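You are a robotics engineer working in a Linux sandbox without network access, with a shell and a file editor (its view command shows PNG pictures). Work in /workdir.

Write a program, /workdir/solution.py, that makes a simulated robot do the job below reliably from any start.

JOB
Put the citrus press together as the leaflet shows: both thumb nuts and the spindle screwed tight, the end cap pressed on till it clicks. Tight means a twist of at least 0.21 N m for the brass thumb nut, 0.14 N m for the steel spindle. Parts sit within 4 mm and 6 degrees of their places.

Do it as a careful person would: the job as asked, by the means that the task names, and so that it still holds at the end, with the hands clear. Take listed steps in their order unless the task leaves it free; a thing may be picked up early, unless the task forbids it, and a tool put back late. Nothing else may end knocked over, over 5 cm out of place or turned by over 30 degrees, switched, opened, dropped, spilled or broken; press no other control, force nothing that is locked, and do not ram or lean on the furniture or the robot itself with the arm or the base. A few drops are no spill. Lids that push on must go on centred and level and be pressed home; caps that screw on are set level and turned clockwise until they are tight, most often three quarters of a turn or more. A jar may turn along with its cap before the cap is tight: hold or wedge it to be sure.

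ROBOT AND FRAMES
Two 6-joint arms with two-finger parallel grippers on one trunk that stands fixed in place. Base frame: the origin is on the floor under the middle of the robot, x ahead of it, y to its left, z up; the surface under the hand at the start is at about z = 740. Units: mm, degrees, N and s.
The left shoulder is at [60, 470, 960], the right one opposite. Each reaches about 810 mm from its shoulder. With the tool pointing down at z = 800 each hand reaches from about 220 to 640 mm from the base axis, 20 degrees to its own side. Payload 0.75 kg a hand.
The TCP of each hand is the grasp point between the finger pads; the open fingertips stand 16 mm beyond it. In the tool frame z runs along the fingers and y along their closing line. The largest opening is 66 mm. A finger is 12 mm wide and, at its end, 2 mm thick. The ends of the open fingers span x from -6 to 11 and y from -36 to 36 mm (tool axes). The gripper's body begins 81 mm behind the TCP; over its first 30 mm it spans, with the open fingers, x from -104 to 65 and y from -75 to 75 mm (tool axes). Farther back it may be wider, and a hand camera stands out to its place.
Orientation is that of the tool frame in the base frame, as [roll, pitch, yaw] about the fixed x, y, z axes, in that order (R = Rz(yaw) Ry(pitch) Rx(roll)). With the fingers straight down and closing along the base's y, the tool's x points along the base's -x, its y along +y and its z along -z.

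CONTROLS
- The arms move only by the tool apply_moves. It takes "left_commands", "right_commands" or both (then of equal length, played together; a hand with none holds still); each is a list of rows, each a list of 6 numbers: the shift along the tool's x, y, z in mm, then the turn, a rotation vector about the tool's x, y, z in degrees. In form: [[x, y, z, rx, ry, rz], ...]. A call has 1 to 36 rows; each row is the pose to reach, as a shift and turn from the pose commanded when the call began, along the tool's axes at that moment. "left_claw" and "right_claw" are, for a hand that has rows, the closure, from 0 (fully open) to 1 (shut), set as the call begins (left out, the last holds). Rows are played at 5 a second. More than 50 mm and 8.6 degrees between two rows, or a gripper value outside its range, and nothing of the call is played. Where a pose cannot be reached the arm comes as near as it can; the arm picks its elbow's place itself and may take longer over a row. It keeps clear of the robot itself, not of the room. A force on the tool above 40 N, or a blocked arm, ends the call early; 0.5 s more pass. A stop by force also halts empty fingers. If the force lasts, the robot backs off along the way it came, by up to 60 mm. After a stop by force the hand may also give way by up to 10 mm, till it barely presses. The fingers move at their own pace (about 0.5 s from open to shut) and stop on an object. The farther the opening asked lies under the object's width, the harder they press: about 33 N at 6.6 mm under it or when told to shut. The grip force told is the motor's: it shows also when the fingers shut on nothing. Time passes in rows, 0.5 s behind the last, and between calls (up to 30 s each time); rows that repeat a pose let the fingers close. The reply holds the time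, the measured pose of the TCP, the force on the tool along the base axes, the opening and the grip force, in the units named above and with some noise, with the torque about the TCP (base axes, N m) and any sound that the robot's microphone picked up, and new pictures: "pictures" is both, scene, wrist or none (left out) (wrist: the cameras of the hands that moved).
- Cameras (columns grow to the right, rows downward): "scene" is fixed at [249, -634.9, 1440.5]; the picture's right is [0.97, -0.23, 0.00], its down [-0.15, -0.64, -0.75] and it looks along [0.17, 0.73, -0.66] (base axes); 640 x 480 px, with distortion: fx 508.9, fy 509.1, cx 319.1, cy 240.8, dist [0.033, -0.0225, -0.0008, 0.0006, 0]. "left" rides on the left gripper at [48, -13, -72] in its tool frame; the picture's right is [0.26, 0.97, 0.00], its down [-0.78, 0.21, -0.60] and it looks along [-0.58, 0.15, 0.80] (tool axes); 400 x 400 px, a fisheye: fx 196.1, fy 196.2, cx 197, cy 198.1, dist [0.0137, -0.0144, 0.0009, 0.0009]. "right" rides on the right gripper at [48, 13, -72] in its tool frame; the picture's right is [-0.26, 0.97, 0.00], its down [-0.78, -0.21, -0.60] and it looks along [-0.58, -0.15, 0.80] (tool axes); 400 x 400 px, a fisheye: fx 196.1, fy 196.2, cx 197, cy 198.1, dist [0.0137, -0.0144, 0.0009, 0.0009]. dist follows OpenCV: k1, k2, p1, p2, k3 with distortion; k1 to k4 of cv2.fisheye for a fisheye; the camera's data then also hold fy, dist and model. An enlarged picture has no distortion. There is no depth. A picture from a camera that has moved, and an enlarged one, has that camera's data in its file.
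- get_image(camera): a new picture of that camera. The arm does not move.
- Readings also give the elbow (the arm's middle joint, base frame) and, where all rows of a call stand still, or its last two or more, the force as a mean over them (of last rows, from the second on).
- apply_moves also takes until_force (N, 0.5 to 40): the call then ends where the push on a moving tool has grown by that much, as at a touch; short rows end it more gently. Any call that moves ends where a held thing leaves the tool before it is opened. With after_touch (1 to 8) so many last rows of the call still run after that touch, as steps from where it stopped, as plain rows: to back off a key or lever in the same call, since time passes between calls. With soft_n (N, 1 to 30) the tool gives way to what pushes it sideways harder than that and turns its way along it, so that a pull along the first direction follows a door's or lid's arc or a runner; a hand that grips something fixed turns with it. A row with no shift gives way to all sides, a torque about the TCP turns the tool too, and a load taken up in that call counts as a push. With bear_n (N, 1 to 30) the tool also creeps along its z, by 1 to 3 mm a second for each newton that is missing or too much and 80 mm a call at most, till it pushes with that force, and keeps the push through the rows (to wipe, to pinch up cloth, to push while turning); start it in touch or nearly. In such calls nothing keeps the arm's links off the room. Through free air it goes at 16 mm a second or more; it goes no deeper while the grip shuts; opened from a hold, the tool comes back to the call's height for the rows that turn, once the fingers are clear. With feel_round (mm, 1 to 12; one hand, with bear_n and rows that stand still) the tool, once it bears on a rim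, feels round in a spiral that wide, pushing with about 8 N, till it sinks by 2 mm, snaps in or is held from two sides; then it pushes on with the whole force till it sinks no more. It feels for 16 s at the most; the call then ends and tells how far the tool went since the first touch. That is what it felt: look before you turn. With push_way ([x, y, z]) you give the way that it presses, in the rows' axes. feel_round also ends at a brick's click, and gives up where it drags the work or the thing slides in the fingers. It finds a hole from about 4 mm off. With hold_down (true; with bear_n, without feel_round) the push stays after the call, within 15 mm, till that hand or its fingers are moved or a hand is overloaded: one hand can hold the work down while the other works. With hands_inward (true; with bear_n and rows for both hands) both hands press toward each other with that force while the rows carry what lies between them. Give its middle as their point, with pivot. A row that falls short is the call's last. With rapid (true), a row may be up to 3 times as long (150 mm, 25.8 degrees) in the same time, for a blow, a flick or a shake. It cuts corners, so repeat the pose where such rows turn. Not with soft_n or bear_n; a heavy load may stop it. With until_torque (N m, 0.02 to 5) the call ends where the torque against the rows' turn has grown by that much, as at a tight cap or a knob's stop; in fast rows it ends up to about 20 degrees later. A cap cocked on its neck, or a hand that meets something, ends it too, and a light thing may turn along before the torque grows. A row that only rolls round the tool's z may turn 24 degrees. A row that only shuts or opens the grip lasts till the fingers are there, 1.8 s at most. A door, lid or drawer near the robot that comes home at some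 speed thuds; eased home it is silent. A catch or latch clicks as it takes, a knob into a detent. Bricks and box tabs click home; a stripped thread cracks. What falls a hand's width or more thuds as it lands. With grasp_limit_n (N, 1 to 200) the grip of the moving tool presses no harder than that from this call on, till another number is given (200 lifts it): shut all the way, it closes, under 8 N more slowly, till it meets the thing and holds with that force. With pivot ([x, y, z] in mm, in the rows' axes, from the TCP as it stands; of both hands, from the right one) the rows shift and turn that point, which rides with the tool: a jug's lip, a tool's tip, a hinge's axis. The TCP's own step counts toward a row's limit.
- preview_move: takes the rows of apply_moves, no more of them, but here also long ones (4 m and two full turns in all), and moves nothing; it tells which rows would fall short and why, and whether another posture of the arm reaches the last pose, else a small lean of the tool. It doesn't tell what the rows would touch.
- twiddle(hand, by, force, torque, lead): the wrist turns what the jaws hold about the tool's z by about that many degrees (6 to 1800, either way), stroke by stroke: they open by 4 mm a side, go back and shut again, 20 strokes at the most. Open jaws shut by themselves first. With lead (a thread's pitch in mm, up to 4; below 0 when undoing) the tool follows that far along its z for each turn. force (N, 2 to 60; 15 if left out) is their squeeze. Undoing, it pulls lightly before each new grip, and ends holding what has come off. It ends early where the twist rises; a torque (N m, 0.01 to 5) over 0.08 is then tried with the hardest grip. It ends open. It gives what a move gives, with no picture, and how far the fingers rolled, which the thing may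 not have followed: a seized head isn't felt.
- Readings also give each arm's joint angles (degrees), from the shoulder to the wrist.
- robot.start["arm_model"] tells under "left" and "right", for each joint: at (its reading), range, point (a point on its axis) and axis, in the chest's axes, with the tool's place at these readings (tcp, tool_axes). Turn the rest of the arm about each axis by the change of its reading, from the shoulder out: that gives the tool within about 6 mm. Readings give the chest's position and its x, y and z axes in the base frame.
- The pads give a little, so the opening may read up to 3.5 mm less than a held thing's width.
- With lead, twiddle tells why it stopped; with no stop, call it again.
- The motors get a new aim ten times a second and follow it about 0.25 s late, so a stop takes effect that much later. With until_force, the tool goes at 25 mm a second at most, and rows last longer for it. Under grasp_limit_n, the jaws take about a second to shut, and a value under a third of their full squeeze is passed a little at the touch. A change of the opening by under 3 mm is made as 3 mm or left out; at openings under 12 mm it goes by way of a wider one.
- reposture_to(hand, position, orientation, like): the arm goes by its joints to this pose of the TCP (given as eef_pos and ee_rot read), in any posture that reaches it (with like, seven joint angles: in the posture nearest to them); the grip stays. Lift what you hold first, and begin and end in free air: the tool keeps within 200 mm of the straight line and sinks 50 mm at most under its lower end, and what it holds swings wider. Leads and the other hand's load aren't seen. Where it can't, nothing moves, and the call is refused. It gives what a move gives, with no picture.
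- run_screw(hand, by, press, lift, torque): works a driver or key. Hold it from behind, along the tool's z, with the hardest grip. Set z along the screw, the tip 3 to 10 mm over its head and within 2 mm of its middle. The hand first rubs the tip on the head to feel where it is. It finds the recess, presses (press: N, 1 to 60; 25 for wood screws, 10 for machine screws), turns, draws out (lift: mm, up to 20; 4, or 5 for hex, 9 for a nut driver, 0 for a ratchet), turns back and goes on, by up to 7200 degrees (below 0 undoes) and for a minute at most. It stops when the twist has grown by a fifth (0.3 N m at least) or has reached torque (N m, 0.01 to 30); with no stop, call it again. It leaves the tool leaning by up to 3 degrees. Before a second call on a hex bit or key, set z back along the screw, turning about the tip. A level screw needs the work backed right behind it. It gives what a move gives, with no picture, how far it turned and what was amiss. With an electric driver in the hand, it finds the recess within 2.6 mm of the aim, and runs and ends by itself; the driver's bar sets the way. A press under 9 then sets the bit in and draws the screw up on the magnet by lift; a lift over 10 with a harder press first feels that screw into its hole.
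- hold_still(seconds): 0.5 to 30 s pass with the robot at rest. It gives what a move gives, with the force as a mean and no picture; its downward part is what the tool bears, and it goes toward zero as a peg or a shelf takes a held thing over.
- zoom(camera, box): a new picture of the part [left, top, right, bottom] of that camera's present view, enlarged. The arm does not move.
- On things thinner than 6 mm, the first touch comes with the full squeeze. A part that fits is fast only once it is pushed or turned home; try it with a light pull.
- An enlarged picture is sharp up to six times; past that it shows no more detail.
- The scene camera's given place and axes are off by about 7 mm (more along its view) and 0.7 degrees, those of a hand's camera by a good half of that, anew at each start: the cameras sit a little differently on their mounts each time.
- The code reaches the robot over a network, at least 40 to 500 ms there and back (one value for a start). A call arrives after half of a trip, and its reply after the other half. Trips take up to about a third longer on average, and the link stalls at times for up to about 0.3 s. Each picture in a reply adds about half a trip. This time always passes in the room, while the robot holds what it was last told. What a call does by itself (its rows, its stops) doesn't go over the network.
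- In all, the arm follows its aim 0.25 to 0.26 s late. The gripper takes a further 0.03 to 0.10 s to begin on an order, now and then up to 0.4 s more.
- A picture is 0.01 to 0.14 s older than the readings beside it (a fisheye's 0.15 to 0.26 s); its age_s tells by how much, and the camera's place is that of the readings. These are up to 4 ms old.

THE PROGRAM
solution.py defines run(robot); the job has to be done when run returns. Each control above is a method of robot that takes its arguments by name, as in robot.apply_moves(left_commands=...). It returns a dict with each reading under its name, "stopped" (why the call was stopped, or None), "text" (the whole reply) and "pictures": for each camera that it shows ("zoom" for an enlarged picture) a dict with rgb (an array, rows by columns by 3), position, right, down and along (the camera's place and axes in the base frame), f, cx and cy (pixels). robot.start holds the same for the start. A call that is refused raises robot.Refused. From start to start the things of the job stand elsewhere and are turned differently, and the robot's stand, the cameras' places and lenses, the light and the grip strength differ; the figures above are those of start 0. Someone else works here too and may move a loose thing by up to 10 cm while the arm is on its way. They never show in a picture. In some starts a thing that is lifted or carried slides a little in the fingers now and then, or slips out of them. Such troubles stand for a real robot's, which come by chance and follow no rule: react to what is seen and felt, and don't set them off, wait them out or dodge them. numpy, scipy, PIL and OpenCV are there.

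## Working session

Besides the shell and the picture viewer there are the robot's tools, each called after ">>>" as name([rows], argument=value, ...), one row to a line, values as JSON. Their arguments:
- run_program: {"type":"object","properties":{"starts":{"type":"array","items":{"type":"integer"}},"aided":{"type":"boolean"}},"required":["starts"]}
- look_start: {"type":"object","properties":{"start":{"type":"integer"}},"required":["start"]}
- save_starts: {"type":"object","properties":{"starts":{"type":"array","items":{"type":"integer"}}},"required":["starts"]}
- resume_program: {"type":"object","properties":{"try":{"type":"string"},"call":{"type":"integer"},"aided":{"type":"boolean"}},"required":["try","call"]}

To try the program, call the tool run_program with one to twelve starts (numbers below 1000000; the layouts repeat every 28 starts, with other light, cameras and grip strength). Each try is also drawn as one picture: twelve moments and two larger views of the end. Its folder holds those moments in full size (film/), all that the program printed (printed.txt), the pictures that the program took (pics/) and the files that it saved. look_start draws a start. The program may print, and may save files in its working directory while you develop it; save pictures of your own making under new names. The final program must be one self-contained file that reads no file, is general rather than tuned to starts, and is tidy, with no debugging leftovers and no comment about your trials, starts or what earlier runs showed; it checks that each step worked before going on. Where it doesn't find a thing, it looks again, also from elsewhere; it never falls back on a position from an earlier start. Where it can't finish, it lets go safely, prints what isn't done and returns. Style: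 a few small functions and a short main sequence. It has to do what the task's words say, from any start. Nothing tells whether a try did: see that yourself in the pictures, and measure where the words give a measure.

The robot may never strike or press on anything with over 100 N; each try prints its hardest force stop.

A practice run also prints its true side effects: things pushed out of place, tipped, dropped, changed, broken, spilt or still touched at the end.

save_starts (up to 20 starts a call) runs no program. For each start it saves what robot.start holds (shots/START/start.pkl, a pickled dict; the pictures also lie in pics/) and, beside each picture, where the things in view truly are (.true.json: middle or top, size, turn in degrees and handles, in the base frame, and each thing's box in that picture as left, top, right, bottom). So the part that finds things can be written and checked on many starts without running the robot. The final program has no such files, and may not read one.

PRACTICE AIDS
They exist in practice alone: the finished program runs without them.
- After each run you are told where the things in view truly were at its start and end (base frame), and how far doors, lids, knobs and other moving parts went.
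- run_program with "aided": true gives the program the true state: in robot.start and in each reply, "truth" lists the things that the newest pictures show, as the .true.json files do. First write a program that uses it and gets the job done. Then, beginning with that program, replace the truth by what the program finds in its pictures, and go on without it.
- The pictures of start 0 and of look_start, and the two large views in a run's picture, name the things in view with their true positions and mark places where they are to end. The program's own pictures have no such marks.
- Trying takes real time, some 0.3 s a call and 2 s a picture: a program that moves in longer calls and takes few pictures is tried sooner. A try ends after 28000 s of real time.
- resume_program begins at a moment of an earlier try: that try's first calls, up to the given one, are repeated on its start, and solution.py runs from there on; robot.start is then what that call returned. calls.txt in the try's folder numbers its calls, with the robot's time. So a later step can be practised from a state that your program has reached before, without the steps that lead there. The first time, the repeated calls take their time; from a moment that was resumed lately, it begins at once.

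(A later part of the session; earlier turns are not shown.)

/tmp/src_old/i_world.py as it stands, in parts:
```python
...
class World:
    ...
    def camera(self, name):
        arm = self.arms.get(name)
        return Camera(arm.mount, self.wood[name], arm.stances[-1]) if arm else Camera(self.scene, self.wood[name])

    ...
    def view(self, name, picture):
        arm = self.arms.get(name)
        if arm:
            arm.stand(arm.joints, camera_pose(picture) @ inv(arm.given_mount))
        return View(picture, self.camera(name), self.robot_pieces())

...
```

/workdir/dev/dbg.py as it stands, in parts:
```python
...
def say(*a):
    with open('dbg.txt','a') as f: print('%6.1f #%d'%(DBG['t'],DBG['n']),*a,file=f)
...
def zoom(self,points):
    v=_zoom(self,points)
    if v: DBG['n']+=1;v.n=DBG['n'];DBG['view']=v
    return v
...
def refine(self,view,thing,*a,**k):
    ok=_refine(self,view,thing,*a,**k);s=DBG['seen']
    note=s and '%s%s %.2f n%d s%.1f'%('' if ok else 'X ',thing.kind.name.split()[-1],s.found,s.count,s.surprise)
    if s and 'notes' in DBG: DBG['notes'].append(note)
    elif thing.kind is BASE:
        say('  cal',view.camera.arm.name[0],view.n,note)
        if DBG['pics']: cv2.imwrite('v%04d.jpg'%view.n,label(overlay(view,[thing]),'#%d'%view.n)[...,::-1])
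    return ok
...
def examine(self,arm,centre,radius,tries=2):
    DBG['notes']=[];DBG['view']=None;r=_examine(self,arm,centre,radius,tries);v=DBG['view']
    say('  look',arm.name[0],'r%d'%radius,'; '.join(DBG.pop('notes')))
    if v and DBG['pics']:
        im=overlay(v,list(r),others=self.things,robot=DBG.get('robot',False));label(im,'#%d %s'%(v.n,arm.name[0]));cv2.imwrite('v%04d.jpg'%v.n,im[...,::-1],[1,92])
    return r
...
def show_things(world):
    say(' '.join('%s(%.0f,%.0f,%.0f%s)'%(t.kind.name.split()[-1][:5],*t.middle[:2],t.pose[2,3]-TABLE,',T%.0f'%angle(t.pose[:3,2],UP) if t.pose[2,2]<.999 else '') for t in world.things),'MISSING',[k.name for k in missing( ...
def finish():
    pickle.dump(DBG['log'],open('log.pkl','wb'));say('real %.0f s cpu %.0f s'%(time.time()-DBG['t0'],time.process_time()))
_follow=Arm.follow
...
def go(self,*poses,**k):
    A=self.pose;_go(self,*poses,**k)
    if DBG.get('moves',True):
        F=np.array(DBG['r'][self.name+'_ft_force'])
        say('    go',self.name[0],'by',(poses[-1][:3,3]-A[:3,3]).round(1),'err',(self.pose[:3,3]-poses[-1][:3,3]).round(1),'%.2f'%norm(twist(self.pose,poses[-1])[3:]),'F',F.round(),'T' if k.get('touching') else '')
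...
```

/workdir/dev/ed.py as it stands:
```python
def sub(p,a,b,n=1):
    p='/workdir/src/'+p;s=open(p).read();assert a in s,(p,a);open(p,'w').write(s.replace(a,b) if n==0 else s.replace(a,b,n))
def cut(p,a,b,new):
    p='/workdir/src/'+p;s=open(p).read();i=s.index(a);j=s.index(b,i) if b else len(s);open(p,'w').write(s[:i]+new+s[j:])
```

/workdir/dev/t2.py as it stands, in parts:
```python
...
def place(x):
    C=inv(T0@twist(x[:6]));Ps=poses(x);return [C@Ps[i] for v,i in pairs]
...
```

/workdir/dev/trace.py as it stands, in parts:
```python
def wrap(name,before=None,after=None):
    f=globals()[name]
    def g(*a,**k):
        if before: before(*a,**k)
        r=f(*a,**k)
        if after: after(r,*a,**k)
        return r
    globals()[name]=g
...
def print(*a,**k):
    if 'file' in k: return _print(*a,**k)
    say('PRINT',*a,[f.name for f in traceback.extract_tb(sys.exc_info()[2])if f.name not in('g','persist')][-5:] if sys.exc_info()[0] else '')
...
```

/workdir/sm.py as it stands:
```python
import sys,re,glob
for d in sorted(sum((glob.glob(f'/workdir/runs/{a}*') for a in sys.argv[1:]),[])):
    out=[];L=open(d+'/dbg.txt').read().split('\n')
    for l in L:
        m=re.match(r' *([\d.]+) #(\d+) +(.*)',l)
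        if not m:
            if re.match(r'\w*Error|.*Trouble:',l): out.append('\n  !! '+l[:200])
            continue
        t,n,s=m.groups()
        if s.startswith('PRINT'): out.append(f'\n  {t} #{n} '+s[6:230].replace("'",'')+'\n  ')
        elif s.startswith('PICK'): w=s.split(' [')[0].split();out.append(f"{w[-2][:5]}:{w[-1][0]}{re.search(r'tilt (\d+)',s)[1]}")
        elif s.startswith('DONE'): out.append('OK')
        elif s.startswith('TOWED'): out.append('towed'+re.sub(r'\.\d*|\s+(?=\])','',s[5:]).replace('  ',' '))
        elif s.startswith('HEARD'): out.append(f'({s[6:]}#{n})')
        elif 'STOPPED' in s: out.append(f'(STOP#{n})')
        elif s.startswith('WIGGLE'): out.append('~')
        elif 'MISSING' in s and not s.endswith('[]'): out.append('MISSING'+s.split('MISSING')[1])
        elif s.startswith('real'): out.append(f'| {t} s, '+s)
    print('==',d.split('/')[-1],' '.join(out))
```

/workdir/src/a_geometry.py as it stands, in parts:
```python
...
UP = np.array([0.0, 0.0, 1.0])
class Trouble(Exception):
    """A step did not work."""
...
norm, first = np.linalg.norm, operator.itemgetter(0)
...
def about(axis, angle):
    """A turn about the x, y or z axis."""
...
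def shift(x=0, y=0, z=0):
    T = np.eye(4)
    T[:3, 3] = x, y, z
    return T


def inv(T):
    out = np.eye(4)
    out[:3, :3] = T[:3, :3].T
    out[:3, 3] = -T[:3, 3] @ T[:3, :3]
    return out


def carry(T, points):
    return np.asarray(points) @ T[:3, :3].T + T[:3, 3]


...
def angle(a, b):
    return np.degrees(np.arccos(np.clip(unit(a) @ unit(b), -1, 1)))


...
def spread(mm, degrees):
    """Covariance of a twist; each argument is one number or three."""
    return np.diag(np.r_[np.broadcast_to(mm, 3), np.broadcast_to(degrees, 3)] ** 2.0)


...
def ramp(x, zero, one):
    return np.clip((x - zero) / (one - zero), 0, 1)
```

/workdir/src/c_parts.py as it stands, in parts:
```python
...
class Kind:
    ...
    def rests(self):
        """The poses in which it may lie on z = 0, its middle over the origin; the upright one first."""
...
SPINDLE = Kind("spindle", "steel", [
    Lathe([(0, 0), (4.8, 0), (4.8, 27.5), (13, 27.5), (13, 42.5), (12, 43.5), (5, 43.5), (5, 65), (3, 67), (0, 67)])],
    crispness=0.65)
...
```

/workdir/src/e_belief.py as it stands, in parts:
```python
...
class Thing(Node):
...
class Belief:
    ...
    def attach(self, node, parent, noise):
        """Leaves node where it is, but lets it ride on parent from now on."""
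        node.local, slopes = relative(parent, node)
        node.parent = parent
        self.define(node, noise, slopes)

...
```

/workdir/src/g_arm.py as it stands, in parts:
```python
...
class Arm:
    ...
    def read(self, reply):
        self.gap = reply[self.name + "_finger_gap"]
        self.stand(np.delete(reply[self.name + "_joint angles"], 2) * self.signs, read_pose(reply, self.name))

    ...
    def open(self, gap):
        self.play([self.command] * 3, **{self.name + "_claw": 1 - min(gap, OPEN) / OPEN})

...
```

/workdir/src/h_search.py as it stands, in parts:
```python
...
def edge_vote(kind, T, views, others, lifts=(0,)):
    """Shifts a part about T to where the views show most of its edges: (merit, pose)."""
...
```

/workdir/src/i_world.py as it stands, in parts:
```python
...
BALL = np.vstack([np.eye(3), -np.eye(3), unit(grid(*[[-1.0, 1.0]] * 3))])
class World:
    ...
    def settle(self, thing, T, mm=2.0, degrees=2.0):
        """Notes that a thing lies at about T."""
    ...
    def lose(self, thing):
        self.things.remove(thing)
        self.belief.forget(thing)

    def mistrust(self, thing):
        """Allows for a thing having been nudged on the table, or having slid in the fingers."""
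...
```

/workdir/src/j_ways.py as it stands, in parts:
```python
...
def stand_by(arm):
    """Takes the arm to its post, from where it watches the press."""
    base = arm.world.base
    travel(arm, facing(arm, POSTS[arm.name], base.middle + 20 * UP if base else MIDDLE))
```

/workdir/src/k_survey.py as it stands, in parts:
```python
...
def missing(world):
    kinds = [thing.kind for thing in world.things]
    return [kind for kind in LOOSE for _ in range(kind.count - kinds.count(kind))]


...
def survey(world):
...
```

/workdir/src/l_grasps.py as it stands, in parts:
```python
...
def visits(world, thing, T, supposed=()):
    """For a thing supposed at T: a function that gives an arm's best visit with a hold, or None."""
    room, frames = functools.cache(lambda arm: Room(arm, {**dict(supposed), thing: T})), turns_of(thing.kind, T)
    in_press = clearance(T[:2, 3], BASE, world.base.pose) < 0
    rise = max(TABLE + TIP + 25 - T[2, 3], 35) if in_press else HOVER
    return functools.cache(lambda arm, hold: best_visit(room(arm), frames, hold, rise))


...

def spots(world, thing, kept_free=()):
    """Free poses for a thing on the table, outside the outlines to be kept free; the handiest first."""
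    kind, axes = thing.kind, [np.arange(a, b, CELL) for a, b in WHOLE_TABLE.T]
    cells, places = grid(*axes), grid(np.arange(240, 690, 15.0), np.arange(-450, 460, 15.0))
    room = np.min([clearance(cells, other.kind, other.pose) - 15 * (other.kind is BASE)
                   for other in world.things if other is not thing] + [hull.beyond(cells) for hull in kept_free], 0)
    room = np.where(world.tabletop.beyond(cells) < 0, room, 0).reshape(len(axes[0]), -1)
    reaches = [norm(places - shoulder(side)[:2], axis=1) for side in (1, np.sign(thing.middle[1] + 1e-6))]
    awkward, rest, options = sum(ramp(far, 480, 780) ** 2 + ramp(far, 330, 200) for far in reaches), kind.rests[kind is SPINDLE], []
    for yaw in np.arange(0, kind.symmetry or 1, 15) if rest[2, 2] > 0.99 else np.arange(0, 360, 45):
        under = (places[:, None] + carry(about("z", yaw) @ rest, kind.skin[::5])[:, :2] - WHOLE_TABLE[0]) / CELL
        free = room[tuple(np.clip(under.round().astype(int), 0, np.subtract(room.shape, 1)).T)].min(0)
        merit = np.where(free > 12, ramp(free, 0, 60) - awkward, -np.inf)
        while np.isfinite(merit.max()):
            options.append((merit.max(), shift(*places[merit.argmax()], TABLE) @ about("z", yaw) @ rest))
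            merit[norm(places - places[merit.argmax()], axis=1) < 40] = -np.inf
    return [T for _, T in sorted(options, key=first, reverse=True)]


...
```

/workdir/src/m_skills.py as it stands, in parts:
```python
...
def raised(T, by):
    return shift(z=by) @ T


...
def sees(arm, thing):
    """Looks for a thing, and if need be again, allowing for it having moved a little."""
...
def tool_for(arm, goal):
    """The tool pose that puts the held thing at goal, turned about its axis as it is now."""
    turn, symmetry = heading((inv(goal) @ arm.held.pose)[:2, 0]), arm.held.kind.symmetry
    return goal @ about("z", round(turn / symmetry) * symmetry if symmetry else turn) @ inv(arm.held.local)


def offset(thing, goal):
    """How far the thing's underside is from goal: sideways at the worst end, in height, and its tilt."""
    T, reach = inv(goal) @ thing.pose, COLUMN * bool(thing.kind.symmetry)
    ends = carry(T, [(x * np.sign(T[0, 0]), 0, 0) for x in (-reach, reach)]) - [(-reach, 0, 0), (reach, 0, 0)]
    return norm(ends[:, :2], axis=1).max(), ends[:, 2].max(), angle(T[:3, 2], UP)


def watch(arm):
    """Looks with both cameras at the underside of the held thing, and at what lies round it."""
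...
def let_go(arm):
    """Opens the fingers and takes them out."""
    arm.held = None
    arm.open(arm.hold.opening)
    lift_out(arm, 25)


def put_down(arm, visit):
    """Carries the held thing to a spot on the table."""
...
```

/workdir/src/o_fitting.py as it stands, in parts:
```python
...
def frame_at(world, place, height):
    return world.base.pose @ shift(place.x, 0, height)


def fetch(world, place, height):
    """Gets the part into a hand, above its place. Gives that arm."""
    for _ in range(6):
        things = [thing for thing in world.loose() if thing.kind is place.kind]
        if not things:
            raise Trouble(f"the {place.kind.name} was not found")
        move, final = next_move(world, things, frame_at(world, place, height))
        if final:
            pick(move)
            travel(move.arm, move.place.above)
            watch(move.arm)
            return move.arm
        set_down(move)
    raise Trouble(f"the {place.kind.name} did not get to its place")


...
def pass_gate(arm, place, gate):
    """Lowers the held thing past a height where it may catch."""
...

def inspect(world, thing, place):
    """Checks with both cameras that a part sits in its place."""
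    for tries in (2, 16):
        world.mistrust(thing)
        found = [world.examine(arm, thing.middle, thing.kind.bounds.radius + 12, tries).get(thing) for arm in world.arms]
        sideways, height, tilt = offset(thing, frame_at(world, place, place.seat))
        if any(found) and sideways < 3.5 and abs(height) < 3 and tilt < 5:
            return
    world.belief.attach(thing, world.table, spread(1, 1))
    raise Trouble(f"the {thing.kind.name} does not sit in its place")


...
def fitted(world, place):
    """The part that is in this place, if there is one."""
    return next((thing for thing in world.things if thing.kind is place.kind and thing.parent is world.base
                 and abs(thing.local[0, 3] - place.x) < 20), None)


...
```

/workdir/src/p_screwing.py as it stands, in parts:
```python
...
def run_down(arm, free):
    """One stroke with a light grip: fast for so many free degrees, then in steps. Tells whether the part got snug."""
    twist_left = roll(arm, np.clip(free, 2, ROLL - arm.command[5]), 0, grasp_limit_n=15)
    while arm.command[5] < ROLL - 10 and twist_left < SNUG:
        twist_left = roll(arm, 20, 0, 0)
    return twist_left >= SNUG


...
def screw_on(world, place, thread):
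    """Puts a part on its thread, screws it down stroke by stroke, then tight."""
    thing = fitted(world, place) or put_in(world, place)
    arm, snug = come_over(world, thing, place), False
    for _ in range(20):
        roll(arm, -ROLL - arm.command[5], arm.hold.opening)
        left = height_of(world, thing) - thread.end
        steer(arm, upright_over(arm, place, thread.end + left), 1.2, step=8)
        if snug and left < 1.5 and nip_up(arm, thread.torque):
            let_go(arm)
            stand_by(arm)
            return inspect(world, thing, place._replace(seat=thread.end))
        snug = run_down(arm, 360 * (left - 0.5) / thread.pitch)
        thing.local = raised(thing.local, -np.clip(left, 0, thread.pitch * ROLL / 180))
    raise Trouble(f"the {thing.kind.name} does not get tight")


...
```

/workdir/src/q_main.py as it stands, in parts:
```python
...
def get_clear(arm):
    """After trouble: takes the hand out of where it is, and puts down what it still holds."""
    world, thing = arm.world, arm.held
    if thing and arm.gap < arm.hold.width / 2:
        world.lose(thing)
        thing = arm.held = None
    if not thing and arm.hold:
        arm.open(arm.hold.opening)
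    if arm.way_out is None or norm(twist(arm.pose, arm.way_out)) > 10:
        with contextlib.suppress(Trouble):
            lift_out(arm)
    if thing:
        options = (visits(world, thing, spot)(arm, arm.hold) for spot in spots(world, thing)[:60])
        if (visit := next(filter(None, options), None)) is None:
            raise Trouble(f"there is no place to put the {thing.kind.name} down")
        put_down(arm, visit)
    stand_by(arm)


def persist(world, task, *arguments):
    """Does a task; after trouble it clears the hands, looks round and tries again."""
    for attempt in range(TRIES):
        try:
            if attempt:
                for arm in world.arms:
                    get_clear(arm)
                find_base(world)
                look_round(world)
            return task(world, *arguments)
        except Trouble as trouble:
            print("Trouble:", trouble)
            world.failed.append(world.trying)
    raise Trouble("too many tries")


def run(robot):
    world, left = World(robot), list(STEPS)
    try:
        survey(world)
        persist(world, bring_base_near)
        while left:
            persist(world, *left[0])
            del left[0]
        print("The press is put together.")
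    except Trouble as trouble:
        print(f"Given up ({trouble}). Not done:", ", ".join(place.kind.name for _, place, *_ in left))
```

```bash
cd /workdir && python3 - <<'E'
exec(open('dev/ed.py').read())
sub('p_screwing.py','snug = run_down(arm, 360 * (left - 0.5) / thread.pitch)','snug = run_down(arm, 360 * (left - 0.5) / thread.pitch) or left < 0.3')
sub('p_screwing.py','fitted(world, place) or put_in','put_in',0)
cut('o_fitting.py','def inspect',None,'''def seated(world, thing, place):
    sideways, height, tilt = offset(thing, frame_at(world, place, place.seat))
    return thing.kind is place.kind and sideways < 3.5 and -12 < height < 3 and tilt < 5


def inspect(world, thing, place):
    """Checks with both cameras that a part sits in its place; if not, it counts as loose again."""
    world.belief.attach(thing, world.base, spread(1, 1))
    for tries in (2, 16):
        world.mistrust(thing)
        found = [world.examine(arm, thing.middle, thing.kind.bounds.radius + 12, tries).get(thing) for arm in world.arms]
        if any(found) and seated(world, thing, place):
            return thing
    world.belief.attach(thing, world.table, spread(1, 1))
    raise Trouble(f"the {thing.kind.name} does not sit in its place")


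def release(arm, place):
    """Leaves the held part in the press, and checks how it sits."""
    world, thing = arm.world, arm.held
    world.belief.attach(thing, world.base, spread(1, 1.5))
    thing.local = raised(thing.local, -place.slide)
    let_go(arm)
    stand_by(arm)
    return inspect(world, thing, place)


def search_press(world, place):
    """Looks whether a missing part has fallen into its place, or has caught on the way there."""
    thing, heights = Thing(place.kind), np.arange(place.seat - 2, place.gates[0] + 12, 16)
    poses = [frame_at(world, place, height) for height in heights]
    views = [view for arm in world.arms for T in poses[::3]
             if (view := arm.zoom(carry(T, place.kind.bounds.middle + 16 * UP + (place.kind.bounds.radius + 35) * BALL)))]
    _, T = max((edge_vote(place.kind, T, views, world.things, np.arange(-8, 9, 2)) for T in poses), key=first)
    world.settle(thing, T)
    if len({view.camera.arm for view in views if world.refine(view, thing, 0.6, 8)}) < 2:
        world.lose(thing)


def put_in(world, place):
    """Fetches a part and lowers it into its place, unless it is there."""
    if place.kind in missing(world):
        search_press(world, place)
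    for thing in world.things:
        if seated(world, thing, place):
            return inspect(world, thing, place)
    lowest = place.seat + place.slide
    arm = fetch(world, place, lowest)
    for gate in place.gates:
        pass_gate(arm, place, gate)
    if offset(arm.held, frame_at(world, place, lowest))[1] > 12:
        arm.go(tool_for(arm, frame_at(world, place, lowest + 6)), step=12, touching=True, until_force=20)
    arm.go(tool_for(arm, frame_at(world, place, lowest - 3 * (not place.slide))), step=3, touching=True)
    watch(arm)
    return release(arm, place)


''')
sub('o_fitting.py','''            watch(move.arm)
''','''            watch(move.arm)
            if abs(angle(move.thing.local[:3, 2], -UP) - move.hold.tilt) > 14:
                raise Trouble(f"the {place.kind.name} has turned in the fingers")
''')
# leaning spots
sub('l_grasps.py','def spots(world, thing, kept_free=()):\n    """Free poses for a thing on the table, outside the outlines to be kept free; the handiest first."""',
'def spots(world, thing, kept_free=(), lean=0):\n    """Free poses for a thing on the table, outside the outlines to be kept free; the handiest first.\n    With a lean it only touches the table, and tips over by itself when it is let go."""')
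cut('l_grasps.py','    awkward, rest, options','        under =','''    awkward, options = sum(ramp(far, 480, 780) ** 2 + ramp(far, 330, 200) for far in reaches), []
    rest = about("y", lean) @ kind.rests[kind is SPINDLE]
    rest = shift(z=-carry(rest, kind.skin)[:, 2].min()) @ rest
    for yaw in np.arange(0, kind.symmetry or 1, 15) if rest[2, 2] > 0.99 else np.arange(0, 360, 45):
''')
cut('q_main.py','    if thing:\n        options','    stand_by','''    if thing:
        sees(arm, thing)
        arm.hold = copy.copy(arm.hold)
        arm.hold.pose = inv(thing.local)
        options = (visits(world, thing, spot)(arm, arm.hold) for lean in (0, 20, 40) for spot in spots(world, thing, (), lean)[:40])
        if (visit := next(filter(None, options), None)) is None:
            raise Trouble(f"there is no place to put the {thing.kind.name} down")
        put_down(arm, visit)
''')
sub('q_main.py','''    except Trouble as trouble:
        print(f"Given''','''    except Trouble as trouble:
        for arm in world.arms:
            with contextlib.suppress(Trouble):
                get_clear(arm)
        print(f"Given''')
sub('q_main.py','        survey(world)\n','        survey(world)\n')
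E
cat >> dev/trace.py <<'E'
wrap('search_press',None,lambda _,w,p:(say('SEARCHED PRESS'),show_things(w)))
wrap('sight_base',None,lambda s,*a:say('  sight',s and (round(s.found,2),s.count)))
E
sed -i "s/say('real %.0f s cpu %.0f s'%(time.time()-DBG\['t0'\],time.process_time()))/import resource;say('real %.0f s cpu %.0f s %d MB'%(time.time()-DBG['t0'],time.process_time(),resource.getrusage(0).ru_maxrss>>10))/" dev/dbg.py
./mk.sh dev/trace.py; sed -i 's/^    w=Unp/    w=Unp/' dev/s3.py; timeout 300 python3 dev/s3.py 3
```

```text
2244 solution.py
== 3 [603. 124. 858.] []
   aside sleeve l [386.  65.] [525. 240.] 1.0 0
   aside spring l [450.  86.] [315. 180.] 1.1 0
   aside spindle l [455.  22.] [423.5 450. ] 4.6 90
   aside end cap l [374. 170.] [375. 195.] 2.4 0
   aside handwheel l [442. 205.] [435. 210.] 3.0 0
   tow left -58.0 -175 25 66 -> [506. 109.] 12
   tow left -58.0 -175 15 66 -> [407.  97.] 9
   tow left 58.0 177 4 66 -> [377.  96.] 11
   20 s
dish:l45(5.8) beak:l50(4.5) slee:l62(3.2) slee:r55(3.9) brac:l10(3.3) cone:l45(5.6) siev:r45(5.3) ream:r45(4.4) spri:l0(2.0) spri:l55(4.8) plat:l0(2.5) brid:l0(1.9) nut:l25(2.1) nut:l38(3.5) spin:l40(3.5) hand:l0(2.4) cap:l37(3.0) 43 s
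```

>>> run_program(starts=[8,19,6,7,9,12,11,17])

```text
start 8: the program ran to its end; ended at 2563 s after 1272 calls; force stops 0; side effects: none; picture: runs/032_start8/film.png
truly, at the start (base frame, mm): press base middle [480.0, -21.0, 857.0], turned -88.0 degrees; black drip dish middle [636.0, 261.0, 747.0], turned -155.0 degrees; juice beaker middle [645.0, 71.0, 770.0], turned 163.0 degrees; wide red bracket middle [504.0, 268.0, 744.0], turned -111.0 degrees; juice cone middle [638.0, -267.0, 755.0], turned 66.0 degrees; brass pip sieve middle [336.0, -172.0, 748.0], turned 152.0 degrees; ribbed reamer middle [367.0, -395.0, 757.0], turned 77.0 degrees; black sleeve middle [614.0, -22.0, 782.0], turned -153.0 degrees; return spring middle [336.0, -74.0, 767.0], turned 143.0 degrees; black sleeve middle [552.0, -388.0, 782.0], turned -52.0 degrees; return spring middle [624.0, -117.0, 767.0], turned -5.0 degrees; domed press plate middle [377.0, 183.0, 751.0], turned -85.0 degrees; narrow red bridge middle [309.0, 229.0, 747.0], turned -92.0 degrees; black handwheel middle [287.0, 16.0, 746.0], turned -176.0 degrees; brass thumb nut middle [353.0, -26.0, 747.0], turned 99.0 degrees; brass thumb nut middle [251.0, 211.0, 747.0], turned -23.0 degrees
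truly, at the end (base frame, mm): press base middle [378.0, 94.0, 857.0], turned -141.0 degrees; black drip dish middle [378.0, 93.0, 761.0], turned -153.0 degrees; juice beaker middle [379.0, 93.0, 788.0], turned 160.0 degrees; wide red bracket middle [378.0, 93.0, 849.0], turned -141.0 degrees; juice cone middle [380.0, 94.0, 847.0], turned 118.0 degrees; brass pip sieve middle [380.0, 93.0, 863.0], turned 173.0 degrees; ribbed reamer middle [380.0, 93.0, 881.0], turned 41.0 degrees; black sleeve middle [424.0, 130.0, 802.0], turned -160.0 degrees; return spring middle [424.0, 129.0, 880.0], turned 120.0 degrees; black sleeve middle [334.0, 57.0, 802.0], turned -44.0 degrees; return spring middle [334.0, 58.0, 880.0], turned 34.0 degrees; domed press plate middle [379.0, 94.0, 919.0], turned -141.0 degrees; narrow red bridge middle [379.0, 94.0, 954.0], turned 39.0 degrees; black handwheel middle [379.0, 94.0, 983.0], turned -92.0 degrees; brass thumb nut middle [333.0, 57.0, 968.0], turned 26.0 degrees; brass thumb nut middle [423.0, 130.0, 968.0], turned -173.0 degrees

start 19: the program ran to its end; ended at 1445 s after 1075 calls; force stops 0; side effects: cp spring1 on the floor; cp nut0 on the floor; picture: runs/032_start19/film.png
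truly, at the start (base frame, mm): press base middle [540.0, -32.0, 857.0], turned 32.0 degrees; black drip dish middle [479.0, 365.0, 747.0], turned -26.0 degrees; juice beaker middle [626.0, 127.0, 770.0], turned -94.0 degrees; wide red bracket middle [503.0, 202.0, 744.0], turned -110.0 degrees; juice cone middle [635.0, -220.0, 755.0], turned -78.0 degrees; brass pip sieve middle [324.0, -227.0, 748.0], turned -93.0 degrees; ribbed reamer middle [280.0, -326.0, 757.0], turned -102.0 degrees; black sleeve middle [288.0, -378.0, 782.0], turned -156.0 degrees; return spring middle [283.0, -38.0, 767.0], turned 13.0 degrees; black sleeve middle [741.0, -252.0, 782.0], turned -7.0 degrees; return spring middle [358.0, -298.0, 767.0], turned -171.0 degrees; domed press plate middle [334.0, 310.0, 751.0], turned -40.0 degrees; narrow red bridge middle [298.0, 100.0, 747.0], turned 116.0 degrees; black handwheel middle [367.0, -121.0, 746.0], turned 86.0 degrees; brass thumb nut middle [416.0, 100.0, 747.0], turned 92.0 degrees; brass thumb nut middle [620.0, 246.0, 747.0], turned -92.0 degrees
truly, at the end (base frame, mm):

start 6: the program ran to its end; ended at 2238 s after 1648 calls; force stops 0; side effects: none; picture: runs/032_start6/film.png
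truly, at the start (base frame, mm): press base middle [455.0, 92.0, 857.0], turned -98.0 degrees; black drip dish middle [629.0, 190.0, 747.0], turned -59.0 degrees; juice beaker middle [662.0, 416.0, 770.0], turned 9.0 degrees; wide red bracket middle [499.0, 315.0, 744.0], turned -88.0 degrees; juice cone middle [368.0, -50.0, 754.0], turned 170.0 degrees; brass pip sieve middle [299.0, 65.0, 748.0], turned -97.0 degrees; ribbed reamer middle [287.0, -20.0, 757.0], turned -97.0 degrees; black sleeve middle [621.0, 113.0, 782.0], turned -143.0 degrees; return spring middle [601.0, 47.0, 767.0], turned 134.0 degrees; black sleeve middle [338.0, -257.0, 782.0], turned 101.0 degrees; return spring middle [628.0, -30.0, 767.0], turned 119.0 degrees; domed press plate middle [387.0, 316.0, 751.0], turned -98.0 degrees; narrow red bridge middle [270.0, 282.0, 747.0], turned -87.0 degrees; black handwheel middle [300.0, -136.0, 746.0], turned -61.0 degrees; brass thumb nut middle [478.0, 437.0, 747.0], turned -115.0 degrees; brass thumb nut middle [294.0, 133.0, 747.0], turned 100.0 degrees
truly, at the end (base frame, mm): press base middle [430.0, 143.0, 857.0], turned -122.0 degrees; black drip dish middle [431.0, 143.0, 761.0], turned -41.0 degrees; juice beaker middle [432.0, 144.0, 788.0], turned -37.0 degrees; wide red bracket middle [430.0, 143.0, 849.0], turned 58.0 degrees; juice cone middle [431.0, 144.0, 847.0], turned 167.0 degrees; brass pip sieve middle [431.0, 145.0, 863.0], turned -83.0 degrees; ribbed reamer middle [432.0, 145.0, 881.0], turned -144.0 degrees; black sleeve middle [461.0, 192.0, 802.0], turned -169.0 degrees; return spring middle [461.0, 193.0, 880.0], turned 119.0 degrees; black sleeve middle [400.0, 94.0, 802.0], turned 67.0 degrees; return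 spring middle [400.0, 93.0, 880.0], turned 103.0 degrees; domed press plate middle [430.0, 142.0, 919.0], turned -122.0 degrees; narrow red bridge middle [431.0, 143.0, 954.0], turned -122.0 degrees; black handwheel middle [431.0, 143.0, 983.0], turned -62.0 degrees; brass thumb nut middle [460.0, 193.0, 968.0], turned -141.0 degrees; brass thumb nut middle [400.0, 94.0, 968.0], turned 121.0 degrees

start 7: the program ran to its end; ended at 2679 s after 1736 calls; force stops 0; side effects: none; picture: runs/032_start7/film.png
truly, at the start (base frame, mm): press base middle [548.0, -44.0, 857.0], turned -141.0 degrees; black drip dish middle [508.0, 339.0, 747.0], turned -154.0 degrees; juice beaker middle [628.0, 247.0, 770.0], turned -112.0 degrees; wide red bracket middle [504.0, 199.0, 744.0], turned 103.0 degrees; juice cone middle [370.0, -361.0, 754.0], turned 1.0 degrees; brass pip sieve middle [339.0, -167.0, 748.0], turned 152.0 degrees; ribbed reamer middle [315.0, -293.0, 757.0], turned 13.0 degrees; black sleeve middle [362.0, -9.0, 782.0], turned -87.0 degrees; return spring middle [639.0, -330.0, 767.0], turned 31.0 degrees; black sleeve middle [638.0, -211.0, 782.0], turned -7.0 degrees; return spring middle [385.0, -69.0, 767.0], turned 16.0 degrees; domed press plate middle [388.0, 220.0, 751.0], turned -90.0 degrees; narrow red bridge middle [304.0, 184.0, 747.0], turned 70.0 degrees; black handwheel middle [303.0, -41.0, 746.0], turned 88.0 degrees; brass thumb nut middle [332.0, 45.0, 747.0], turned -95.0 degrees; brass thumb nut middle [591.0, 108.0, 747.0], turned 8.0 degrees
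truly, at the end (base frame, mm): press base middle [467.0, 204.0, 857.0], turned -97.0 degrees; black drip dish middle [468.0, 204.0, 761.0], turned -46.0 degrees; juice beaker middle [467.0, 205.0, 788.0], turned -121.0 degrees; wide red bracket middle [468.0, 204.0, 849.0], turned -97.0 degrees; juice cone middle [469.0, 203.0, 847.0], turned -142.0 degrees; brass pip sieve middle [468.0, 203.0, 863.0], turned -155.0 degrees; ribbed reamer middle [469.0, 203.0, 881.0], turned 112.0 degrees; black sleeve middle [461.0, 146.0, 802.0], turned 25.0 degrees; return spring middle [474.0, 262.0, 880.0], turned 128.0 degrees; black sleeve middle [475.0, 262.0, 802.0], turned 1.0 degrees; return spring middle [461.0, 146.0, 880.0], turned 39.0 degrees; domed press plate middle [467.0, 205.0, 919.0], turned 84.0 degrees; narrow red bridge middle [468.0, 205.0, 954.0], turned 83.0 degrees; black handwheel middle [469.0, 205.0, 983.0], turned 92.0 degrees; brass thumb nut middle [474.0, 262.0, 968.0], turned -51.0 degrees; brass thumb nut middle [461.0, 146.0, 968.0], turned -6.0 degrees

start 9: the program ran to its end; ended at 1676 s after 1095 calls; force stops 1, the hardest at 40 N; side effects: none; picture: runs/032_start9/film.png
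truly, at the start (base frame, mm): press base middle [489.0, -74.0, 857.0], turned -89.0 degrees; black drip dish middle [652.0, 109.0, 747.0], turned -76.0 degrees; juice beaker middle [622.0, 19.0, 770.0], turned 154.0 degrees; wide red bracket middle [506.0, 129.0, 744.0], turned -81.0 degrees; juice cone middle [334.0, -84.0, 754.0], turned -163.0 degrees; brass pip sieve middle [351.0, -323.0, 748.0], turned -97.0 degrees; ribbed reamer middle [310.0, -404.0, 757.0], turned 89.0 degrees; black sleeve middle [625.0, -173.0, 782.0], turned 48.0 degrees; return spring middle [645.0, -97.0, 767.0], turned -70.0 degrees; black sleeve middle [294.0, -216.0, 782.0], turned -81.0 degrees; return spring middle [344.0, -241.0, 767.0], turned 89.0 degrees; domed press plate middle [377.0, 162.0, 751.0], turned -75.0 degrees; narrow red bridge middle [282.0, 111.0, 747.0], turned 98.0 degrees; black handwheel middle [255.0, -110.0, 746.0], turned 34.0 degrees; brass thumb nut middle [360.0, -177.0, 747.0], turned -30.0 degrees; brass thumb nut middle [352.0, -10.0, 747.0], turned -102.0 degrees
truly, at the end (base frame, mm): press base middle [381.0, 125.0, 857.0], turned -69.0 degrees; black drip dish middle [381.0, 123.0, 761.0], turned -26.0 degrees; juice beaker middle [381.0, 123.0, 788.0], turned -125.0 degrees; wide red bracket middle [381.0, 124.0, 849.0], turned -69.0 degrees; juice cone middle [382.0, 123.0, 847.0], turned -112.0 degrees; brass pip sieve middle [381.0, 124.0, 863.0], turned -13.0 degrees; ribbed reamer middle [381.0, 124.0, 881.0], turned 155.0 degrees; black sleeve middle [360.0, 178.0, 802.0], turned 54.0 degrees; return spring middle [645.0, -97.0, 767.0], turned -70.0 degrees; black sleeve middle [401.0, 71.0, 802.0], turned -75.0 degrees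; return spring middle [401.0, 71.0, 880.0], turned 128.0 degrees; domed press plate middle [589.0, 150.0, 751.0], turned -89.0 degrees; narrow red bridge middle [591.0, -192.0, 747.0], turned 1.0 degrees; black handwheel middle [255.0, -110.0, 746.0], turned 34.0 degrees; brass thumb nut middle [360.0, -177.0, 747.0], turned -30.0 degrees; brass thumb nut middle [246.0, -194.0, 747.0], turned -101.0 degrees

start 12: the program ran to its end; ended at 3717 s after 2201 calls; force stops 0; side effects: none; picture: runs/032_start12/film.png
truly, at the start (base frame, mm): press base middle [452.0, 31.0, 857.0], turned -96.0 degrees; black drip dish middle [585.0, 213.0, 747.0], turned 48.0 degrees; juice beaker middle [339.0, 128.0, 770.0], turned 101.0 degrees; wide red bracket middle [490.0, 296.0, 744.0], turned -85.0 degrees; juice cone middle [322.0, -352.0, 754.0], turned 69.0 degrees; brass pip sieve middle [270.0, -139.0, 748.0], turned -1.0 degrees; ribbed reamer middle [271.0, -274.0, 757.0], turned 68.0 degrees; black sleeve middle [546.0, 15.0, 782.0], turned -164.0 degrees; return spring middle [325.0, -110.0, 767.0], turned -93.0 degrees; black sleeve middle [600.0, -230.0, 782.0], turned -5.0 degrees; return spring middle [376.0, -92.0, 767.0], turned 111.0 degrees; domed press plate middle [353.0, 264.0, 751.0], turned -90.0 degrees; narrow red bridge middle [272.0, 199.0, 747.0], turned -92.0 degrees; black handwheel middle [307.0, 40.0, 746.0], turned -45.0 degrees; brass thumb nut middle [336.0, -43.0, 747.0], turned 164.0 degrees; brass thumb nut middle [485.0, 166.0, 747.0], turned 10.0 degrees
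truly, at the end (base frame, mm): press base middle [381.0, 95.0, 857.0], turned -148.0 degrees; black drip dish middle [381.0, 94.0, 761.0], turned -12.0 degrees; juice beaker middle [380.0, 95.0, 788.0], turned 53.0 degrees; wide red bracket middle [382.0, 95.0, 849.0], turned -148.0 degrees; juice cone middle [381.0, 94.0, 847.0], turned -4.0 degrees; brass pip sieve middle [381.0, 94.0, 863.0], turned 15.0 degrees; ribbed reamer middle [381.0, 94.0, 881.0], turned 86.0 degrees; black sleeve middle [332.0, 64.0, 802.0], turned -116.0 degrees; return spring middle [430.0, 126.0, 880.0], turned -91.0 degrees; black sleeve middle [430.0, 127.0, 802.0], turned 86.0 degrees; return spring middle [332.0, 65.0, 880.0], turned 82.0 degrees; domed press plate middle [381.0, 96.0, 919.0], turned 32.0 degrees; narrow red bridge middle [381.0, 95.0, 954.0], turned 32.0 degrees; black handwheel middle [380.0, 95.0, 983.0], turned 34.0 degrees; brass thumb nut middle [430.0, 126.0, 968.0], turned 123.0 degrees; brass thumb nut middle [332.0, 64.0, 968.0], turned -144.0 degrees

start 11: the program ran to its end; ended at 2639 s after 1786 calls; force stops 0; side effects: none; picture: runs/032_start11/film.png
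truly, at the start (base frame, mm): press base middle [608.0, -78.0, 857.0], turned -92.0 degrees; black drip dish middle [443.0, 51.0, 747.0], turned -37.0 degrees; juice beaker middle [483.0, -68.0, 770.0], turned 132.0 degrees; wide red bracket middle [554.0, 216.0, 744.0], turned -126.0 degrees; juice cone middle [368.0, -412.0, 754.0], turned -131.0 degrees; brass pip sieve middle [366.0, -239.0, 748.0], turned -161.0 degrees; ribbed reamer middle [367.0, -309.0, 757.0], turned -4.0 degrees; black sleeve middle [338.0, -134.0, 782.0], turned 125.0 degrees; return spring middle [432.0, -308.0, 767.0], turned -150.0 degrees; black sleeve middle [628.0, -278.0, 787.0], turned 160.0 degrees; return spring middle [432.0, -206.0, 767.0], turned 150.0 degrees; domed press plate middle [423.0, 189.0, 751.0], turned -87.0 degrees; narrow red bridge middle [358.0, 168.0, 747.0], turned -91.0 degrees; black handwheel middle [400.0, -449.0, 746.0], turned -74.0 degrees; brass thumb nut middle [560.0, 71.0, 747.0], turned -19.0 degrees; brass thumb nut middle [445.0, -149.0, 747.0], turned -28.0 degrees
truly, at the end (base frame, mm): press base middle [397.0, 111.0, 857.0], turned -109.0 degrees; black drip dish middle [398.0, 110.0, 761.0], turned -42.0 degrees; juice beaker middle [397.0, 111.0, 788.0], turned -141.0 degrees; wide red bracket middle [398.0, 111.0, 849.0], turned 70.0 degrees; juice cone middle [396.0, 112.0, 847.0], turned 14.0 degrees; brass pip sieve middle [396.0, 111.0, 863.0], turned -165.0 degrees; ribbed reamer middle [397.0, 111.0, 881.0], turned -5.0 degrees; black sleeve middle [417.0, 166.0, 802.0], turned 105.0 degrees; return spring middle [379.0, 57.0, 880.0], turned -141.0 degrees; black sleeve middle [378.0, 56.0, 802.0], turned -113.0 degrees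; return spring middle [417.0, 166.0, 880.0], turned 160.0 degrees; domed press plate middle [398.0, 112.0, 919.0], turned 71.0 degrees; narrow red bridge middle [397.0, 111.0, 954.0], turned -109.0 degrees; black handwheel middle [398.0, 112.0, 983.0], turned -48.0 degrees; brass thumb nut middle [416.0, 166.0, 968.0], turned -15.0 degrees; brass thumb nut middle [378.0, 56.0, 968.0], turned -56.0 degrees

start 17: the program ran to its end; ended at 1822 s after 1212 calls; force stops 0; side effects: none; picture: runs/032_start17/film.png
truly, at the start (base frame, mm): press base middle [480.0, 75.0, 857.0], turned -89.0 degrees; black drip dish middle [601.0, 135.0, 747.0], turned -116.0 degrees; juice beaker middle [641.0, 286.0, 770.0], turned -84.0 degrees; wide red bracket middle [459.0, 272.0, 744.0], turned -89.0 degrees; juice cone middle [649.0, -230.0, 755.0], turned -78.0 degrees; brass pip sieve middle [326.0, -132.0, 748.0], turned -101.0 degrees; ribbed reamer middle [267.0, -272.0, 757.0], turned 6.0 degrees; black sleeve middle [549.0, -111.0, 787.0], turned -108.0 degrees; return spring middle [615.0, 70.0, 767.0], turned 174.0 degrees; black sleeve middle [646.0, 7.0, 782.0], turned 60.0 degrees; return spring middle [295.0, -67.0, 767.0], turned 154.0 degrees; domed press plate middle [629.0, 400.0, 751.0], turned -27.0 degrees; narrow red bridge middle [310.0, 339.0, 747.0], turned -65.0 degrees; black handwheel middle [311.0, 31.0, 746.0], turned 166.0 degrees; brass thumb nut middle [319.0, 136.0, 747.0], turned 152.0 degrees; brass thumb nut middle [546.0, 290.0, 747.0], turned 110.0 degrees
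truly, at the end (base frame, mm): press base middle [374.0, 86.0, 857.0], turned -148.0 degrees; black drip dish middle [375.0, 86.0, 761.0], turned -111.0 degrees; juice beaker middle [376.0, 85.0, 788.0], turned -94.0 degrees; wide red bracket middle [374.0, 87.0, 849.0], turned -148.0 degrees; juice cone middle [375.0, 86.0, 847.0], turned 6.0 degrees; brass pip sieve middle [374.0, 85.0, 863.0], turned -114.0 degrees; ribbed reamer middle [374.0, 84.0, 881.0], turned 24.0 degrees; black sleeve middle [424.0, 117.0, 802.0], turned -31.0 degrees; return spring middle [325.0, 56.0, 880.0], turned 159.0 degrees; black sleeve middle [325.0, 56.0, 802.0], turned 106.0 degrees; return spring middle [424.0, 117.0, 880.0], turned 141.0 degrees; domed press plate middle [374.0, 87.0, 919.0], turned 32.0 degrees; narrow red bridge middle [375.0, 87.0, 954.0], turned 32.0 degrees; black handwheel middle [375.0, 87.0, 983.0], turned -167.0 degrees; brass thumb nut middle [424.0, 117.0, 968.0], turned 16.0 degrees; brass thumb nut middle [325.0, 56.0, 968.0], turned 76.0 degrees
```

```bash
cd /workdir; python3 sm.py 032
```

```text
== 032_start11 plate:l25 brack:l10 
  171.7 #135 Trouble: the bracket is not where it was [bring_base_near, set_down, pick, approach, confirm]
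   bridg:l25 beake:r25 beake:l0 nut:l25 dish:r25 
  425.8 #340 Trouble: the left arm went another way [tow, approach, travel, follow, follow]
   towed [569 -10] -72 beake:l0 dish:r25 beake:l0 brack:l0 towed [516 61] -59 beake:l35 plate:r0 brack:l0 towed [449 104] -83 brack:l0 towed [400 110] -109 dish:l45 OK beake:l60 OK sleev:l62 OK sleev:r62 OK brack:l10 ~ OK cone:r45 cone:l45 OK sieve:r0 sieve:l45 OK reame:r0 reame:l45 OK sprin:r0 sprin:l0 OK sprin:r35 ~ OK plate:r35 ~ OK bridg:l25 OK nut:l25 OK OK nut:r25 OK OK spind:r55 OK OK handw:r45 OK cap:r37 cap:l37 OK (snap#1780) OK 
  2638.4 #1786 The press is put together. 
   | 2638.4 s, real 2791 s cpu 436 s 271 MB
== 032_start12 MISSING ['sleeve'] beake:l0 nut:l0 handw:l0 handw:l0 towed [407 76] -129 towed [380 89] -147 dish:l45 OK beake:l50 OK MISSING ['sleeve'] sleev:r62 OK MISSING ['sleeve'] 
  668.0 #370 Trouble: the sleeve was not found [put_in, fetch]
   sleev:l55 OK brack:l10 ~ OK cone:r0 cone:l60 OK nut:l25 sieve:r0 sieve:l0 OK reame:r0 reame:l0 OK sprin:l35 OK sprin:r35 
  1469.6 #808 Trouble: the spring does not sit in its place [put_in, release, inspect]
   OK plate:l0 OK bridg:l0 OK nut:l0 OK (STOP#1080) 
  1920.0 #1080 Trouble: stopped in row 3 (left hand): the held thing left the tool; the commanded pose is now the measured one [screw_on, nip_up, roll]
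   OK (STOP#1203) 
  2089.2 #1203 Trouble: stopped in row 3 (left hand): the held thing left the tool; the commanded pose is now the measured one [screw_on, nip_up, roll]
   OK (STOP#1312) 
  2236.9 #1312 Trouble: stopped in row 3 (left hand): the held thing left the tool; the commanded pose is now the measured one [screw_on, nip_up, roll]
   OK OK nut:r25 OK (STOP#1624) 
  2759.6 #1624 Trouble: stopped in row 3 (left hand): the held thing left the tool; the commanded pose is now the measured one [screw_on, nip_up, roll]
   OK (STOP#1737) 
  2919.1 #1737 Trouble: stopped in row 3 (left hand): the held thing left the tool; the commanded pose is now the measured one [screw_on, nip_up, roll]
   OK OK spind:r90 
  3107.8 #1863 Trouble: the fingers shut to 0.0 mm on the spindle [fetch, set_down, pick, grasp, shut]
   spind:r125 spind:r70 OK OK handw:l0 OK cap:l37 OK (snap#2195) OK 
  3714.8 #2201 The press is put together. 
   | 3714.8 s, real 4176 s cpu 399 s 267 MB
== 032_start17 handw:l0 
  132.3 #107 Trouble: the handwheel is not where it was [bring_base_near, set_down, pick, approach, confirm]
   handw:r0 towed [419 71] -122 nut:l0 handw:r25 towed [373 79] -149 dish:l45 OK beake:l50 OK sleev:r62 OK sleev:r55 OK brack:l10 OK cone:r60 OK sieve:l45 OK reame:r0 reame:l0 OK sprin:l35 OK sprin:l35 OK plate:l0 OK bridg:l0 ~ OK nut:l0 OK OK nut:l0 OK OK spind:r70 ~ OK OK handw:r35 OK cap:l37 OK (snap#1206) OK 
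  1821.1 #1212 The press is put together. 
   | 1821.1 s, real 2165 s cpu 295 s 245 MB
== 032_start19 cap:r0 
  136.5 #107 Trouble: the end cap is not where it was [bring_base_near, set_down, pick, approach, confirm]
   cap:l37 nut:l0 (thud, thud#220) 
  300.2 #224 Trouble: the thumb nut is not where it was [bring_base_near, set_down, put_down, confirm]
   MISSING ['thumb nut'] towed [496  4] -5 bridg:l0 cap:l0 towed [420 50] -22 towed [342 96] -28 dish:l45 OK beake:l50 OK sleev:r55 OK sleev:r55 OK brack:l10 OK cone:r60 cone:r45 OK sieve:r45 OK reame:r35 OK sprin:l0 ~ ~ 
  1163.8 #819 Trouble: the spring does not sit in its place [put_in, release, inspect]
   MISSING ['thumb nut'] sprin:r35 ~ (STOP#925) 
  1280.1 #925 Trouble: stopped in row 5 (right hand): the force on the tool changed by as much as was asked; the commanded pose now lies on the rows line, as far along as the tool got [go, go, follow, follow, play]
   MISSING ['thumb nut'] sprin:l0 (STOP#1040) 
  1406.5 #1040 Trouble: stopped in row 6 (left hand): the force on the tool changed by as much as was asked; the commanded pose now lies on the rows line, as far along as the tool got [go, go, follow, follow, play]
   (thud#1055) 
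  1426.8 #1057 Trouble: the spring is not where it was [get_clear, put_down, confirm]
   
  !! AttributeError: 'NoneType' object has no attribute 'camera' | 1444.9 s, real 1609 s cpu 286 s 269 MB
== 032_start6 towed [430 146] 59 dish:l45 OK beake:l60 OK sleev:r55 OK sleev:l55 OK brack:l10 ~ OK cone:l45 OK sieve:l0 OK reame:l0 OK sprin:r55 OK sprin:l55 OK plate:l0 ~ ~ ~ ~ 
  895.0 #637 Trouble: the press plate does not go in [put_in, pass_gate]
   plate:l0 (STOP#733) 
  988.3 #733 Trouble: stopped in row 3 (left hand): the held thing left the tool; the commanded pose is now the measured one [go, go, follow, follow, play]
   plate:l0 ~ ~ ~ ~ 
  1147.0 #888 Trouble: the press plate does not go in [put_in, pass_gate]
   (STOP#895) 
  1160.0 #895 Trouble: stopped in row 5 (left hand): the held thing left the tool; the commanded pose is now the measured one [go, go, follow, follow, play]
   plate:l25 ~ OK bridg:l0 (STOP#1054) (thud#1054) 
  1328.6 #1054 Trouble: stopped in row 6 (left hand): the held thing left the tool; the commanded pose is now the measured one [fetch, travel, follow, follow, play]
   bridg:l0 OK nut:l0 OK OK nut:l0 OK OK spind:r55 OK OK handw:l35 OK cap:r37 cap:l0 OK (snap#1642) OK 
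  2237.2 #1648 The press is put together. 
   | 2237.2 s, real 2694 s cpu 289 s 274 MB
== 032_start7 beake:l25 cap:l37 nut:l38 dish:l0 brack:l0 towed [550 31] 66 plate:l0 brack:l0 towed [529 109] 90 brack:l25 towed [501 202] 99 towed [470 201] 83 dish:l45 
  662.5 #393 Trouble: the drip dish is not where it was [put_in, fetch, pick, approach, confirm]
   dish:l45 ~ ~ ~ ~ 
  820.6 #522 Trouble: the drip dish does not go in [put_in, pass_gate]
   dish:l45 OK beake:l60 OK sleev:l55 OK sleev:r35 sleev:l62 OK brack:l35 brack:l10 ~ OK cone:r25 cone:l0 OK sieve:l45 OK reame:r0 reame:l35 OK sprin:l35 OK sprin:r35 sprin:l0 OK plate:l25 OK bridg:l0 OK nut:l0 OK OK nut:l0 OK OK spind:r90 spind:l70 ~ OK OK handw:l25 
  2501.2 #1578 Trouble: the handwheel does not sit in its place [put_in, release, inspect]
   handw:l0 OK cap:l37 OK (snap#1730) OK 
  2677.9 #1736 The press is put together. 
   | 2677.9 s, real 2718 s cpu 320 s 275 MB
== 032_start8 plate:l0 cap:r37 nut:r0 handw:l25 towed [442 35] -118 towed [397 79] -152 towed [385 94] -141 dish:l45 OK beake:l50 OK sleev:l62 OK sleev:r62 OK brack:l10 OK cone:r60 cone:l0 OK sieve:r0 sieve:l0 OK reame:r0 reame:l0 OK sprin:l35 OK sprin:r35 ~ OK plate:l0 ~ OK bridg:l0 ~ OK nut:l0 OK OK nut:r25 OK OK spind:r40 OK OK handw:l25 OK cap:r37 OK (snap#1266) OK 
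  2561.2 #1272 The press is put together. 
   | 2561.2 s, real 2650 s cpu 247 s 270 MB
== 032_start9 MISSING ['spindle'] plate:l25 bridg:l0 (STOP#132) 
  206.5 #132 Trouble: stopped in row 4 (left hand): the held thing left the tool; the commanded pose is now the measured one [go, go, follow, follow, play]
   bridg:l0 brack:l0 
  382.3 #257 Trouble: the left arm went another way [tow, approach, travel, follow, follow]
   towed [458 17] 101 brack:l10 brack:r35 towed [406 90] 118 towed [377 124] 110 dish:l45 OK beake:l50 OK sleev:r55 OK sleev:r62 OK nut:r0 bridg:r0 brack:r10 (STOP#661) 
  1067.8 #661 Trouble: stopped in row 1 (right hand): the force on the tool passed its limit at 40 N (the readings are from after the stop); the commanded pose is now the measured one [set_down, pick, grasp, shut, play]
   brack:r0 brack:l10 ~ OK cone:l45 OK sieve:r0 (STOP#862) 
  1340.5 #862 Trouble: stopped in row 4 (right hand): the held thing left the tool; the commanded pose is now the measured one [go, go, follow, follow, play]
   sieve:r0 sieve:l0 OK reame:r0 reame:l0 OK sprin:r35 ~ 
  1656.1 #1079 Trouble: the spring does not sit in its place [put_in, release, inspect]
   
  !! AttributeError: 'NoneType' object has no attribute 'camera' | 1675.7 s, real 1595 s cpu 239 s 262 MB
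```

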